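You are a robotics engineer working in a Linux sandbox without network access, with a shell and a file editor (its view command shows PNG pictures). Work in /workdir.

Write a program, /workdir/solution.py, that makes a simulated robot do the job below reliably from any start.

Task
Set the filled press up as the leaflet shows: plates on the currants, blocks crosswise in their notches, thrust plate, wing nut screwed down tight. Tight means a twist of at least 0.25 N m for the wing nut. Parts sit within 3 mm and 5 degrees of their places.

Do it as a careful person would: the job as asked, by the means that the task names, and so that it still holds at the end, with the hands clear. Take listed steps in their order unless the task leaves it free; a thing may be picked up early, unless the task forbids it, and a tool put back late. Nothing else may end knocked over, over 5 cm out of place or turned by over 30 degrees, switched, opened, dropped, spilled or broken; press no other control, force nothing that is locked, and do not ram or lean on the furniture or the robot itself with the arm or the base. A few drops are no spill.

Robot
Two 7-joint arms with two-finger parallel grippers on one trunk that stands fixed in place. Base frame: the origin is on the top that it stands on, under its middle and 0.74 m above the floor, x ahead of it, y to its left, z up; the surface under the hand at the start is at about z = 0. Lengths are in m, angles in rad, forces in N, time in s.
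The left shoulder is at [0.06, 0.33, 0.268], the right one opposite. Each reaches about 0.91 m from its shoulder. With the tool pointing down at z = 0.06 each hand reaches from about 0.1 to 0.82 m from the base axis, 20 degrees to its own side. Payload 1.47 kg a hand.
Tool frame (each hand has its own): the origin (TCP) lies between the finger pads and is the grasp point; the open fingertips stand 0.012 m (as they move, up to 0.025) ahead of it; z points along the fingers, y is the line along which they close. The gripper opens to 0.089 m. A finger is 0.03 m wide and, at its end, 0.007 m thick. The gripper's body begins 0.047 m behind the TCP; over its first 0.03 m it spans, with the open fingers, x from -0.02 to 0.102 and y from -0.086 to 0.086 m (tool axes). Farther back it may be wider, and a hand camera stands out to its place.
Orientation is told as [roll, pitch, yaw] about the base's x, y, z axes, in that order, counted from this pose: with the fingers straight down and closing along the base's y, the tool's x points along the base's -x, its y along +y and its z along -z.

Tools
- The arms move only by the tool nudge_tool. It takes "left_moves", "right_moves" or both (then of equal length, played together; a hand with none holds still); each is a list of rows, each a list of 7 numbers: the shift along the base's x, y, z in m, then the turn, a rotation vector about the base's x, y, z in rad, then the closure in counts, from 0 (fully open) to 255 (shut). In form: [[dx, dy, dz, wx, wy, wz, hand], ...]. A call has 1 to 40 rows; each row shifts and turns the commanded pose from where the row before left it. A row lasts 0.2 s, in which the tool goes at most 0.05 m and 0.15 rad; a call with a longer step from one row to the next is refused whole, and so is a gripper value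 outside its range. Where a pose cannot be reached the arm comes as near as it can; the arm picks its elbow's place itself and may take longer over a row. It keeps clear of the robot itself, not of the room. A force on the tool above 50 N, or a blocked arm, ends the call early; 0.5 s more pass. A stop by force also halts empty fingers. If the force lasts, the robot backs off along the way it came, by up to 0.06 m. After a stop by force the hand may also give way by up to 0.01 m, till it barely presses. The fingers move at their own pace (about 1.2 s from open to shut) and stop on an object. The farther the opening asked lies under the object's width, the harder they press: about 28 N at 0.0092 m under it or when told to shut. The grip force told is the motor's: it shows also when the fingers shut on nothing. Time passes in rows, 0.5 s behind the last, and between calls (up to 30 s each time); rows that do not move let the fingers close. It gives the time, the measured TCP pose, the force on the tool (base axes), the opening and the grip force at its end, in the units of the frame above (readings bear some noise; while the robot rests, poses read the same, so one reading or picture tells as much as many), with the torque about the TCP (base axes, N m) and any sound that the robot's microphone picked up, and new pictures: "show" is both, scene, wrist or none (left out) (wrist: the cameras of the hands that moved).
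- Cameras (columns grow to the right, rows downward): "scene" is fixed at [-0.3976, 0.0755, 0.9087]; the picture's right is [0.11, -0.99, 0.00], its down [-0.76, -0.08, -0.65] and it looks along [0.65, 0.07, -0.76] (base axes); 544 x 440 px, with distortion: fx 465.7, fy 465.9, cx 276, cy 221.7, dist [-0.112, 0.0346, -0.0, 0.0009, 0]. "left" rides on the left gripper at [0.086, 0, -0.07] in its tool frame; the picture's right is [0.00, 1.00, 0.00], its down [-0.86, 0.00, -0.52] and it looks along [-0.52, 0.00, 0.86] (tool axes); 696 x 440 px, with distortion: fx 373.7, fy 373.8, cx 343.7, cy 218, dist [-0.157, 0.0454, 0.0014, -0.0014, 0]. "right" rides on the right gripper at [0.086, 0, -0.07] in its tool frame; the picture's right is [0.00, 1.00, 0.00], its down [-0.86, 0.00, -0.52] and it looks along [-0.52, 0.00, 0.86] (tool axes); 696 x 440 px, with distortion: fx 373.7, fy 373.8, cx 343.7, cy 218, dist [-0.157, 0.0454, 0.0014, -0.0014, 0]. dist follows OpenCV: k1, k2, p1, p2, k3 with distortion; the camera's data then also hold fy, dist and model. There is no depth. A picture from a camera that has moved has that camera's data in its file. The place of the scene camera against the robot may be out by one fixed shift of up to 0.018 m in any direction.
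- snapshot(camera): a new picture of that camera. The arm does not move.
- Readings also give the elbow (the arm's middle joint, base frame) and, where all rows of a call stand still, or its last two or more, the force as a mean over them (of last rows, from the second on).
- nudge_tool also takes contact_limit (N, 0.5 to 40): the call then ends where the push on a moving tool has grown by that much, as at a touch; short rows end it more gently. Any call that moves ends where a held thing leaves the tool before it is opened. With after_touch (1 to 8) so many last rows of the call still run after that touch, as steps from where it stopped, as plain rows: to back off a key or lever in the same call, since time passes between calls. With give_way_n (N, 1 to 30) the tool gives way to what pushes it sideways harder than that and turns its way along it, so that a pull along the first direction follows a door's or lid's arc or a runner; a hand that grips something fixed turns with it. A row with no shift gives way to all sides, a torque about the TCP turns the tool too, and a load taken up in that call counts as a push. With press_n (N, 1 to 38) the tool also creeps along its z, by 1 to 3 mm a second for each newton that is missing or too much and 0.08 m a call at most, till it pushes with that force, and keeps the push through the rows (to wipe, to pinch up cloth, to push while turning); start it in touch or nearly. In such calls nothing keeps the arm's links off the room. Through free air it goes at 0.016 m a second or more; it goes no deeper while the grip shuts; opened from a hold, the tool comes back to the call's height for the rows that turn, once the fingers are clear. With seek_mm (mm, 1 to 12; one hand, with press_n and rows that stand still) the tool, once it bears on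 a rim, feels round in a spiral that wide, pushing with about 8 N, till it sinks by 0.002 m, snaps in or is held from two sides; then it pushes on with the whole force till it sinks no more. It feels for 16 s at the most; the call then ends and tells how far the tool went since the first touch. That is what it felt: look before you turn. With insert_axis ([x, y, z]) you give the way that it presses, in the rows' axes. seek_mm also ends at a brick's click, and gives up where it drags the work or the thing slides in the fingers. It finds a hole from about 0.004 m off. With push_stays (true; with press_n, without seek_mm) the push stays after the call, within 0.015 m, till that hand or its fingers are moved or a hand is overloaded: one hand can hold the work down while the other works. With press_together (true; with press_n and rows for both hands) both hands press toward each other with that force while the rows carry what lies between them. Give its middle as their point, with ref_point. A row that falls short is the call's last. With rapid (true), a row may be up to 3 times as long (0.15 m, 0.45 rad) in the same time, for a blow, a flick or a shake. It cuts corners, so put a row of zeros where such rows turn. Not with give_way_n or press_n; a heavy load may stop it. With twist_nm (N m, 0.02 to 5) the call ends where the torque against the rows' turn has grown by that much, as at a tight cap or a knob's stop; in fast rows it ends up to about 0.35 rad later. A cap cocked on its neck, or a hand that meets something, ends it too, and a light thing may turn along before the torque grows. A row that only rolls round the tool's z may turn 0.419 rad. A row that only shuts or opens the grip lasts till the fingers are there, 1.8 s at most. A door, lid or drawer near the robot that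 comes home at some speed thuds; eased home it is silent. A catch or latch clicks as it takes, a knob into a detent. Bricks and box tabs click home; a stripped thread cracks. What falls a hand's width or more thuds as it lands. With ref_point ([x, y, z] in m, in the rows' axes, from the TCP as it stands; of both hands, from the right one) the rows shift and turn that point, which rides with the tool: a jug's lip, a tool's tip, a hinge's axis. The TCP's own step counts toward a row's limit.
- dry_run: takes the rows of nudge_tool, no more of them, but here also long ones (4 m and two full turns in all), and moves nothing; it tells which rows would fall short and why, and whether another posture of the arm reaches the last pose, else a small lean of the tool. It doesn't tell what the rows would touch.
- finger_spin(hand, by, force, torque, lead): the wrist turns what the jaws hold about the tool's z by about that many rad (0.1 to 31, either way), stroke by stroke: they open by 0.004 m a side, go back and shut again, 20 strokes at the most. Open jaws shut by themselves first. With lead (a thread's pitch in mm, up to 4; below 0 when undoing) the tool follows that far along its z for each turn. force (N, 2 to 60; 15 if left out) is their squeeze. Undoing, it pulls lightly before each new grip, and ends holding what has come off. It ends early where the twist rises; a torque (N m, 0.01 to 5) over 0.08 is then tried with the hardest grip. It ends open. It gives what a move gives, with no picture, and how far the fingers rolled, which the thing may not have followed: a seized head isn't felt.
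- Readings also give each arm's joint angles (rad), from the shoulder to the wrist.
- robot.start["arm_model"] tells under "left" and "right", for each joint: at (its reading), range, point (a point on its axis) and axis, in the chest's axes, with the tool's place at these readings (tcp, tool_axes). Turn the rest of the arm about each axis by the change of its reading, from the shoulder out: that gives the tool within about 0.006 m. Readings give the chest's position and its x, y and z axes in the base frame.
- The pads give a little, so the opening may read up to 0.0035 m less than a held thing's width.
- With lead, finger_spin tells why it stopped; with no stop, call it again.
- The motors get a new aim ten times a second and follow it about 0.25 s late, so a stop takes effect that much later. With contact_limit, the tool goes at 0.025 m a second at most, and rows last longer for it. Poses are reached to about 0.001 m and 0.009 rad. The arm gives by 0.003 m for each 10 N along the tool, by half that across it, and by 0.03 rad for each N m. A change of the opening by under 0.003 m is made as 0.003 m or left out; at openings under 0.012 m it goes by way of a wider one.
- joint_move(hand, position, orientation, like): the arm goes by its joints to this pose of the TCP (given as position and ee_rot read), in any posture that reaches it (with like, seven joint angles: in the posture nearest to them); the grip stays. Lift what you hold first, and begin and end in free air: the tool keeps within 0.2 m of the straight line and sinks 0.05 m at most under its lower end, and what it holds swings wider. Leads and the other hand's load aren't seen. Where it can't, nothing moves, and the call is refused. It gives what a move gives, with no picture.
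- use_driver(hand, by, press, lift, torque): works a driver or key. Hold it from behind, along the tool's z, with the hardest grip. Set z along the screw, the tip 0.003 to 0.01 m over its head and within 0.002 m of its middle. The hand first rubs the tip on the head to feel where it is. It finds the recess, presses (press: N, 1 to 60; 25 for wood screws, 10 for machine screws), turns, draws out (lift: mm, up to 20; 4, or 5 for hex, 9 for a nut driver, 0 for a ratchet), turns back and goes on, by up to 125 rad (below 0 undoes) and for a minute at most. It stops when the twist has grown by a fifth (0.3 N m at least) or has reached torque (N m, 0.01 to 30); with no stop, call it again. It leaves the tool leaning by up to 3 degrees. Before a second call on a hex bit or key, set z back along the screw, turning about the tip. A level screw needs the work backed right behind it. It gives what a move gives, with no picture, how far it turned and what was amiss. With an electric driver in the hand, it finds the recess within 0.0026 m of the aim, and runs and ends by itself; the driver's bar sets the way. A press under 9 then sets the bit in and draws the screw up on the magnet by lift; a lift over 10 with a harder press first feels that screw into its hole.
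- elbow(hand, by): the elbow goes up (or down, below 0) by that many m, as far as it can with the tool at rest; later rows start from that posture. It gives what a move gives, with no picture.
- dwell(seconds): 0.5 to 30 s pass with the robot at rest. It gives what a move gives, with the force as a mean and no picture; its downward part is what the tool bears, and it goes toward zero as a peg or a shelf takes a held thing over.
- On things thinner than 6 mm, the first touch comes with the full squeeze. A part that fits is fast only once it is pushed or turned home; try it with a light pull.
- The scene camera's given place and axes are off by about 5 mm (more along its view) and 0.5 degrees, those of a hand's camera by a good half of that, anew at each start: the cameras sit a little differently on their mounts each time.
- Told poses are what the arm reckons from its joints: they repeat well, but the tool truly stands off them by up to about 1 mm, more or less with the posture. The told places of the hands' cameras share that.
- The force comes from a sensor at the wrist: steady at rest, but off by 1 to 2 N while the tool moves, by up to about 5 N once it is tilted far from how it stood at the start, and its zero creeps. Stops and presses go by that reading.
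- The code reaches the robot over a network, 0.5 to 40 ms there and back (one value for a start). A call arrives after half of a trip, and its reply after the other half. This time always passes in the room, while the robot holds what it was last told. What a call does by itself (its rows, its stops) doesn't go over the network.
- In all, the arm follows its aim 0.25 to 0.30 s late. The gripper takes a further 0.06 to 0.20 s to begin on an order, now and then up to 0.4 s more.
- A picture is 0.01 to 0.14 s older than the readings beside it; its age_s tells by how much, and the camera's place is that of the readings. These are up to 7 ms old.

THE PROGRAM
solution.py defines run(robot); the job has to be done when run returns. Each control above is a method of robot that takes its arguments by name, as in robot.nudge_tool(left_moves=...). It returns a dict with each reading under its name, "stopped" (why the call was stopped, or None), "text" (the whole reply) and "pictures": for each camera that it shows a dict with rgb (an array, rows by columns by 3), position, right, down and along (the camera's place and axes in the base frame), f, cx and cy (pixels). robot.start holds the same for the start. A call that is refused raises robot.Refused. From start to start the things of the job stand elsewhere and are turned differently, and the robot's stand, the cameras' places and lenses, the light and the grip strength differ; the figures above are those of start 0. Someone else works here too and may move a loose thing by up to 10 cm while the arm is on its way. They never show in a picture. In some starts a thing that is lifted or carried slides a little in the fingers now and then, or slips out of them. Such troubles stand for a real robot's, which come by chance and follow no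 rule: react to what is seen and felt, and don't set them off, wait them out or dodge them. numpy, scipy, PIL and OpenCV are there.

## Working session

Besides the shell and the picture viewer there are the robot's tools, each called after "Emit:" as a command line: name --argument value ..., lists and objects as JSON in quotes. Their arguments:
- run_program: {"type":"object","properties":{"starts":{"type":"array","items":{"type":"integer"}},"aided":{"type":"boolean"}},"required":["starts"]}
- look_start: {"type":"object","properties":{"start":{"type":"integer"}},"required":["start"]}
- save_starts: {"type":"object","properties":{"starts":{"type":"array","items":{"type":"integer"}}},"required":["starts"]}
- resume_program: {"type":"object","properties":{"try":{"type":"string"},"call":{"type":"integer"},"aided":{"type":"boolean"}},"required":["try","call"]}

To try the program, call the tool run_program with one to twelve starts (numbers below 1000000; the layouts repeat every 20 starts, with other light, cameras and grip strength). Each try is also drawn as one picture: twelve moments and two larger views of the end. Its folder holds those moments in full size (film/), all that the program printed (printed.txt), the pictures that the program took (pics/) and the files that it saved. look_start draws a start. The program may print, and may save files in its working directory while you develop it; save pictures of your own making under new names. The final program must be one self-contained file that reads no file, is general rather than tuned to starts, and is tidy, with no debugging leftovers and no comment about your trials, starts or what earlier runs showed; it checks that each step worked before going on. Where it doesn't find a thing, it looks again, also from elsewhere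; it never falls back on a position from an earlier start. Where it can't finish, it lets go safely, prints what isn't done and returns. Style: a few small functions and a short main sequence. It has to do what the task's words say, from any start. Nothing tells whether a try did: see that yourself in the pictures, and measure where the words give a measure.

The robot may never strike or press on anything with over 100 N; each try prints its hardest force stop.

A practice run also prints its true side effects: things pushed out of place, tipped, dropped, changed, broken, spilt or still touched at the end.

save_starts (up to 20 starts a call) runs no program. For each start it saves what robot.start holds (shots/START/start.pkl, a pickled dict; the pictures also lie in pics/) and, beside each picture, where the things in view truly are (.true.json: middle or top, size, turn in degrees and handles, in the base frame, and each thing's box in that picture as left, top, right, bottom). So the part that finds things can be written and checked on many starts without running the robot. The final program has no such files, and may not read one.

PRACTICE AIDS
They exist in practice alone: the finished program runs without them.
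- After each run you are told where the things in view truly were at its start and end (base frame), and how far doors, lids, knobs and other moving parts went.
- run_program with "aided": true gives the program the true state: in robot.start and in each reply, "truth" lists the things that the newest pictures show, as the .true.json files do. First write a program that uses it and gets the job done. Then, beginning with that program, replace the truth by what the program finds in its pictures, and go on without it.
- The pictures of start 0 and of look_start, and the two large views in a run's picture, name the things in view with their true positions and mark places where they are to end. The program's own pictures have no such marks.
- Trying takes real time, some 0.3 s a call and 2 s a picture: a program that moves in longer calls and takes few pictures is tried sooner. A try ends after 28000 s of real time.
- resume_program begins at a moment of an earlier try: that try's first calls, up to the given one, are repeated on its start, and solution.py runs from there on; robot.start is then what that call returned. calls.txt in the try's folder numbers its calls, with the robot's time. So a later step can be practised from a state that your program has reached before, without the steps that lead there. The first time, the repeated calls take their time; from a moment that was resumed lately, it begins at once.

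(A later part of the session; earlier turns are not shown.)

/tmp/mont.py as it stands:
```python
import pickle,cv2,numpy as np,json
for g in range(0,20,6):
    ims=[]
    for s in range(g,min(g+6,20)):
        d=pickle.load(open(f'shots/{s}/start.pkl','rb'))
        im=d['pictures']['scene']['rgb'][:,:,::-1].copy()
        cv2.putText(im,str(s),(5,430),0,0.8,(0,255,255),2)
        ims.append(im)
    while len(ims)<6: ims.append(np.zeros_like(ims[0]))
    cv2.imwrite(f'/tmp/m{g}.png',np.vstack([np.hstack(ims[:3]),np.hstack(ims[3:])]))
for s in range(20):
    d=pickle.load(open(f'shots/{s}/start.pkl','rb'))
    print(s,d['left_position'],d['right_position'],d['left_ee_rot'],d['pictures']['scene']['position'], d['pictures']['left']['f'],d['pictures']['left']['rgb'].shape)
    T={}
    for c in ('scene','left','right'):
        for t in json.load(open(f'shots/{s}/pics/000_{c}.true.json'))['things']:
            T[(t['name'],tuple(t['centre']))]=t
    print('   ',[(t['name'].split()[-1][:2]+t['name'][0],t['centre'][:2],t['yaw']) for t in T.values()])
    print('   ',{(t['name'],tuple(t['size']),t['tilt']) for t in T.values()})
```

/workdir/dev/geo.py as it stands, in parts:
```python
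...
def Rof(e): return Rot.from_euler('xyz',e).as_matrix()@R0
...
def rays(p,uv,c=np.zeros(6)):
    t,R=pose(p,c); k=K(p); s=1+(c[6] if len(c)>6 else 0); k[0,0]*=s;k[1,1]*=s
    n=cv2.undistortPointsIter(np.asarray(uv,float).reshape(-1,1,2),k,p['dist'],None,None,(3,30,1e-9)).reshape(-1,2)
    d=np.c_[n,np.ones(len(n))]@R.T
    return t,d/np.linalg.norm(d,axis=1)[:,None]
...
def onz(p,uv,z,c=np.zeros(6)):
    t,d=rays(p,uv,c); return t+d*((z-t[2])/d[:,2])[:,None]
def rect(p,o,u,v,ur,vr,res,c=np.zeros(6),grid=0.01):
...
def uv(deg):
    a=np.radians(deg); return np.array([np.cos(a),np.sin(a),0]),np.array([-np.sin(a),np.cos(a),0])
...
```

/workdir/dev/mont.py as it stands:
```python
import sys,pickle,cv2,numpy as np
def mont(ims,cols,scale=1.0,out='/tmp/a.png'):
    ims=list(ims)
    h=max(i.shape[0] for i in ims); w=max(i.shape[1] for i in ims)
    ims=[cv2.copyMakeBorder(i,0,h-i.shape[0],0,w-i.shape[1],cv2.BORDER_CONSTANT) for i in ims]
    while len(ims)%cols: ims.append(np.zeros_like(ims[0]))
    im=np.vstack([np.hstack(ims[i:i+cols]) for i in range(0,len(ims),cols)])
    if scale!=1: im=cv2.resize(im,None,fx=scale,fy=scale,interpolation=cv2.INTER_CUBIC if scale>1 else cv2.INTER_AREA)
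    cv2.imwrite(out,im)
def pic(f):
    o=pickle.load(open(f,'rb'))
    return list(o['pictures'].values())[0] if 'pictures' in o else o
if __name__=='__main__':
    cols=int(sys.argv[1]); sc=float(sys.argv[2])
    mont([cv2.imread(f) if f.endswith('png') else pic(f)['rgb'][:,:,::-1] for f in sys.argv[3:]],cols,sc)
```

Emit:
run_program --starts '[11]'

```text
start 11: the program ran to its end; ended at 44 s after 38 calls; force stops 0; side effects: none; picture: runs/008_start11/film.png
truly, at the start (base frame, m): pressing plate middle [0.328, 0.341, 0.016], turned -99.0 degrees; pressing plate middle [0.565, 0.29, 0.016], turned -114.0 degrees; press block middle [0.197, 0.073, 0.012], turned 38.0 degrees; press block middle [0.182, -0.016, 0.012], turned -140.0 degrees; press block middle [0.296, -0.087, 0.012], turned -87.0 degrees; press block middle [0.317, -0.216, 0.012], turned -41.0 degrees; press block middle [0.17, 0.157, 0.012], turned -123.0 degrees; press block middle [0.108, -0.144, 0.012], turned -40.0 degrees; thrust plate middle [0.554, 0.479, 0.009], turned -138.0 degrees; wing nut middle [0.679, 0.385, 0.018], turned -116.0 degrees; juice dish middle [0.346, 0.007, 0.013], turned -135.0 degrees; leaflet middle [0.714, 0.142, 0.133], turned -146.0 degrees
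truly, at the end (base frame, m): pressing plate middle [0.328, 0.341, 0.016], turned -99.0 degrees; pressing plate middle [0.565, 0.29, 0.016], turned -114.0 degrees; press block middle [0.197, 0.073, 0.012], turned 38.0 degrees; press block middle [0.182, -0.016, 0.012], turned -140.0 degrees; press block middle [0.296, -0.087, 0.012], turned -87.0 degrees; press block middle [0.317, -0.216, 0.012], turned -41.0 degrees; press block middle [0.17, 0.157, 0.012], turned -123.0 degrees; press block middle [0.108, -0.144, 0.012], turned -40.0 degrees; thrust plate middle [0.554, 0.479, 0.009], turned -138.0 degrees; wing nut middle [0.679, 0.385, 0.018], turned -116.0 degrees; juice dish middle [0.346, 0.007, 0.013], turned -135.0 degrees
0.0, 1.0]]
jm right [ 0.814 -0.238  0.02   1.855  0.005  1.525  2.404] [0.785, -0.236, 0.045, 1.852, 0.009, 1.527, 2.4] [0.3302, -0.0299, 0.3801] 2.7 None chest axes: [[1.0, 0.0, 0.0], [0.0, 1.0, 0.0], [0.0, 0.0, 1.0]]
197 0.0209
170 0.0295
140 0.0396
0 0.0889
jm left [ 0.023 -0.659 -0.014  2.119 -0.008  1.682 -1.56 ] [0.007, -0.663, -0.003, 2.122, -0.005, 1.679, -1.569] [0.3296, 0.3303, 0.3998] 4.5 None chest axes: [[1.0, 0.0, 0.0], [0.0, 1.0, 0.0], [0.0, 0.0, 1.0]]
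jm right [ 0.614 -0.562  0.019  2.058  0.01   1.645  0.631] [0.586, -0.565, 0.035, 2.061, 0.021, 1.644, 0.616] [0.3, -0.1507, 0.3996] 2.8 None chest axes: [[1.0, 0.0, 0.0], [0.0, 1.0, 0.0], [0.0, 0.0, 1.0]]
jm left [ 0.406 -0.38  -0.09   1.904  0.165  1.844  0.729] [0.414, -0.384, -0.096, 1.908, 0.164, 1.841, 0.731] [0.3298, 0.2002, 0.3997] 3.3 None chest axes: [[1.0, 0.0, 0.0], [0.0, 1.0, 0.0], [0.0, 0.0, 1.0]]
jm left [ 0.181  0.163 -0.198  1.316  0.74   2.629  0.813] [0.274, 0.164, -0.309, 1.312, 0.745, 2.635, 0.796] [0.3306, 0.2002, 0.5003] 1.8 None chest axes: [[1.0, -0.0001, 0.0], [0.0001, 1.0, 0.0], [0.0, 0.0, 1.0]]
jm left [ 0.    -0.659  0.     2.119  0.     1.681  0.   ] [0.003, -0.654, -0.003, 2.117, 0.0, 1.682, 0.0] [0.3302, 0.3301, 0.3992] 1.9 None chest axes: [[1.0, 0.0001, 0.0], [-0.0001, 1.0, 0.0], [0.0, 0.0, 1.0]]
[0.0, 0.05, 0.3] {'stopped': None, 'text': 'every row is in reach', 'every row is in reach': '', 'pictures': {}}
[0.184, 0.349, 0.04] {'stopped': None, 'text': 'left hand would fall short: row 1 (row 1: joint 2, 4 at its end (1 is at the shoulder); short by 0.056 m and 0.0 rad; no clear posture reaches the last pose from here; it does with the tool turned by [-0.262, 0.0, 0.0] rad about the base axes)', 'left hand would fall short': 'row 1 (row 1: joint 2, 4 at its end (1 is at the shoulder); short by 0.056 m and 0.0 rad; no clear posture reaches the last pose from here; it does with the tool turned by [-0.262, 0.0, 0.0] rad about the base axes)', 'pictures': {}}
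[0.9, 0.3, 0.04] {'stopped': None, 'text': 'left hand would fall short: row 1 (row 1: the arm is stretched; short by 0.145 m and 0.0 rad; no clear posture reaches the last pose from here)', 'left hand would fall short': 'row 1 (row 1: the arm is stretched; short by 0.145 m and 0.0 rad; no clear posture reaches the last pose from here)', 'pictures': {}}
[0.4, 0.3, 0.04] {'stopped': None, 'text': 'every row is in reach', 'every row is in reach': '', 'pictures': {}}
refused it found no way there; nothing moved
```

```bash
cd /workdir && cat > /tmp/r.py <<'E'
from geo import *
c=np.array([0.3,0.2,3.5,0.4,0.6,-2])/1000
R='runs/008_start11/'
ims=[]
for n in ('gx197','gy197','gy140','gy0'):
    o=pickle.load(open(R+n+'.pkl','rb')); s=o['state']; Q=Rof(s['right_ee_rot'])
    ims.append(rect(pic(R+n+'.pkl'),s['right_position'],Q[:,0] if n[1]=='x' else Q[:,1],-Q[:,2],(-0.09,0.135),(-0.03,0.24),0.0005,c))
mont(ims,4,out='/tmp/b.png')
mont([pic(R+n+'.pkl')['rgb'][::-1,::-1,::-1] for n in ('mast0','mast1')],2)
E
PYTHONPATH=$PYTHONPATH:dev python3 /tmp/r.py
```

```text
(no output)
```

View /tmp/b.png

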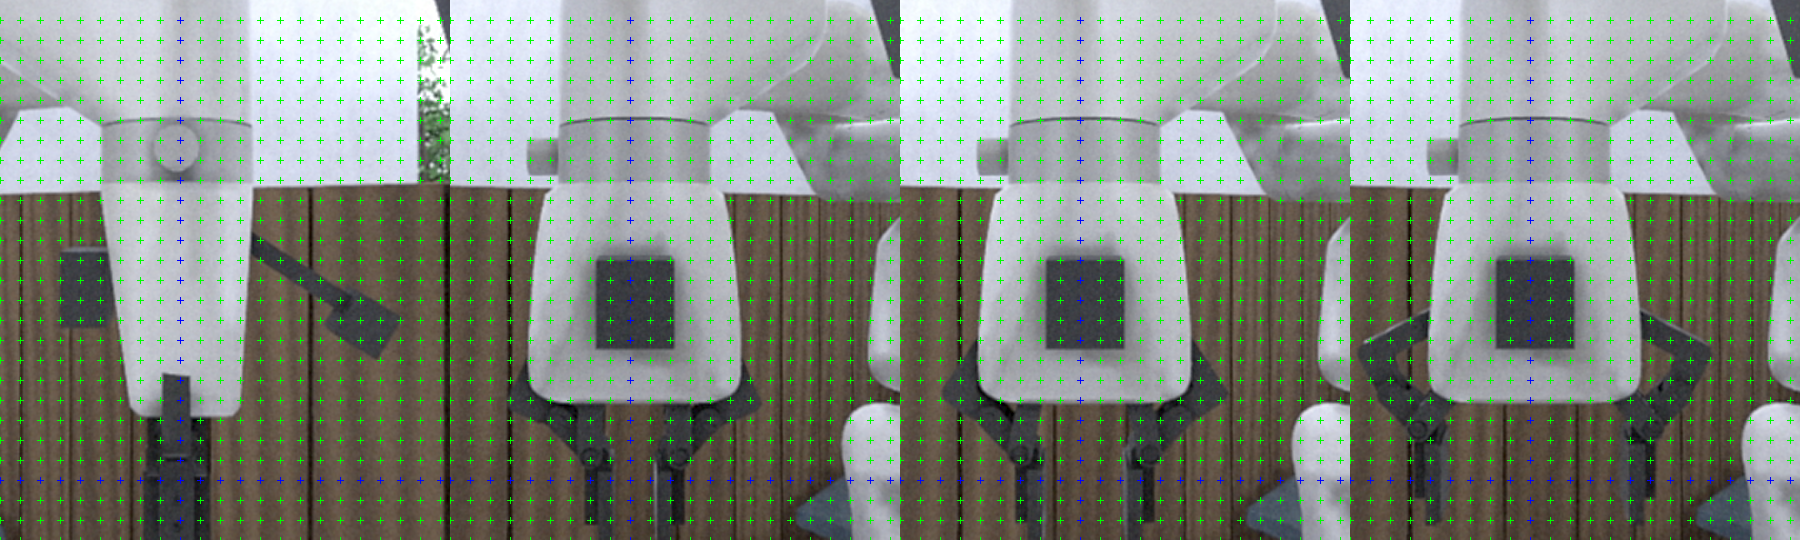

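View /tmp/a.png

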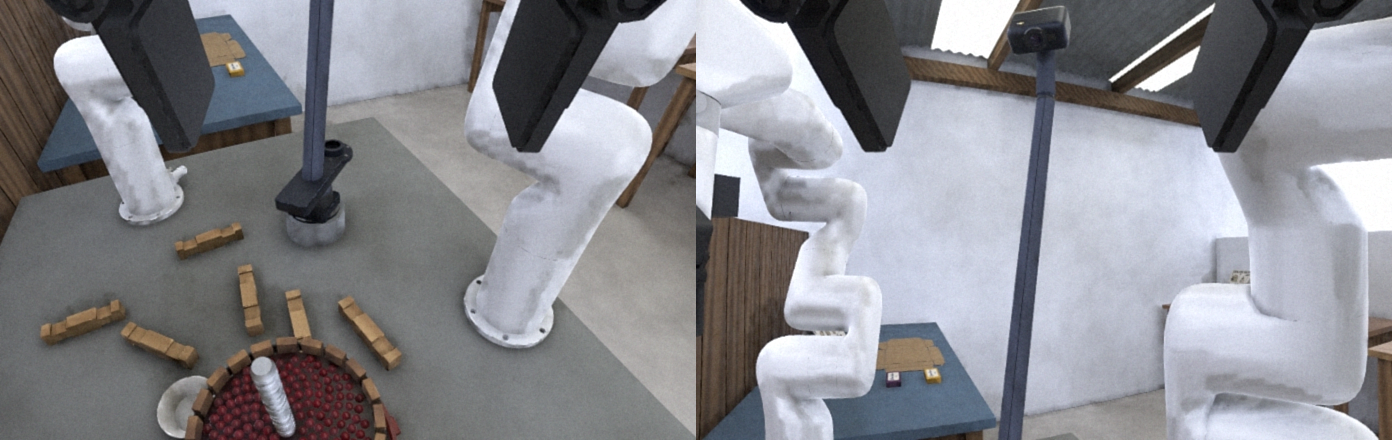

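```bash
cd /workdir && cat > /tmp/r.py <<'E'
from geo import *
np.set_printoptions(precision=3,suppress=True)
c=np.array([0.3,0.2,3.5,0.4,0.6,-2])/1000
R='runs/008_start11/'
def ony(p,uv):
    t,d=rays(p,uv,c); return t+d*((0-t[1])/d[:,1])[:,None]
p=pic(R+'mast0.pkl'); f=lambda L:[(695-a,439-b) for a,b in L]
print(onz(p,f([(316,246),(287,228),(346,224)]),0,c))
print('on y=0',ony(p,f([(313,178),(321,2),(281,205),(345,145),(316,215)])))
p=pic(R+'mast1.pkl'); print(ony(p,f([(1012-696,435),(1045-696,90),(1040-696,30)])))
# top-down mosaics
ims=[]
for s in (0,2,4,7,9,14,16,17):
    d=pickle.load(open(f'shots/{s}/start.pkl','rb'))
    u,v=uv(0)
    im=rect(d['pictures']['scene'],[0,0,0],u,v,(-0.2,1.1),(-0.7,0.8),0.003,grid=0.1); cv2.putText(im,str(s),(5,25),0,0.8,(0,255,255),2); ims.append(im)
mont(ims,4)
E
PYTHONPATH=$PYTHONPATH:dev python3 /tmp/r.py
```

```text
[[ 0.045  0.024  0.   ]
 [ 0.025 -0.042  0.   ]
 [-0.022  0.05   0.   ]]
on y=0 [[-0.008  0.     0.094]
 [-0.066  0.     0.342]
 [ 0.09   0.     0.113]
 [-0.141 -0.     0.082]
 [-0.008  0.     0.017]]
[[-0.037  0.     0.19 ]
 [-0.16   0.     0.728]
 [-0.136  0.     0.832]]
```

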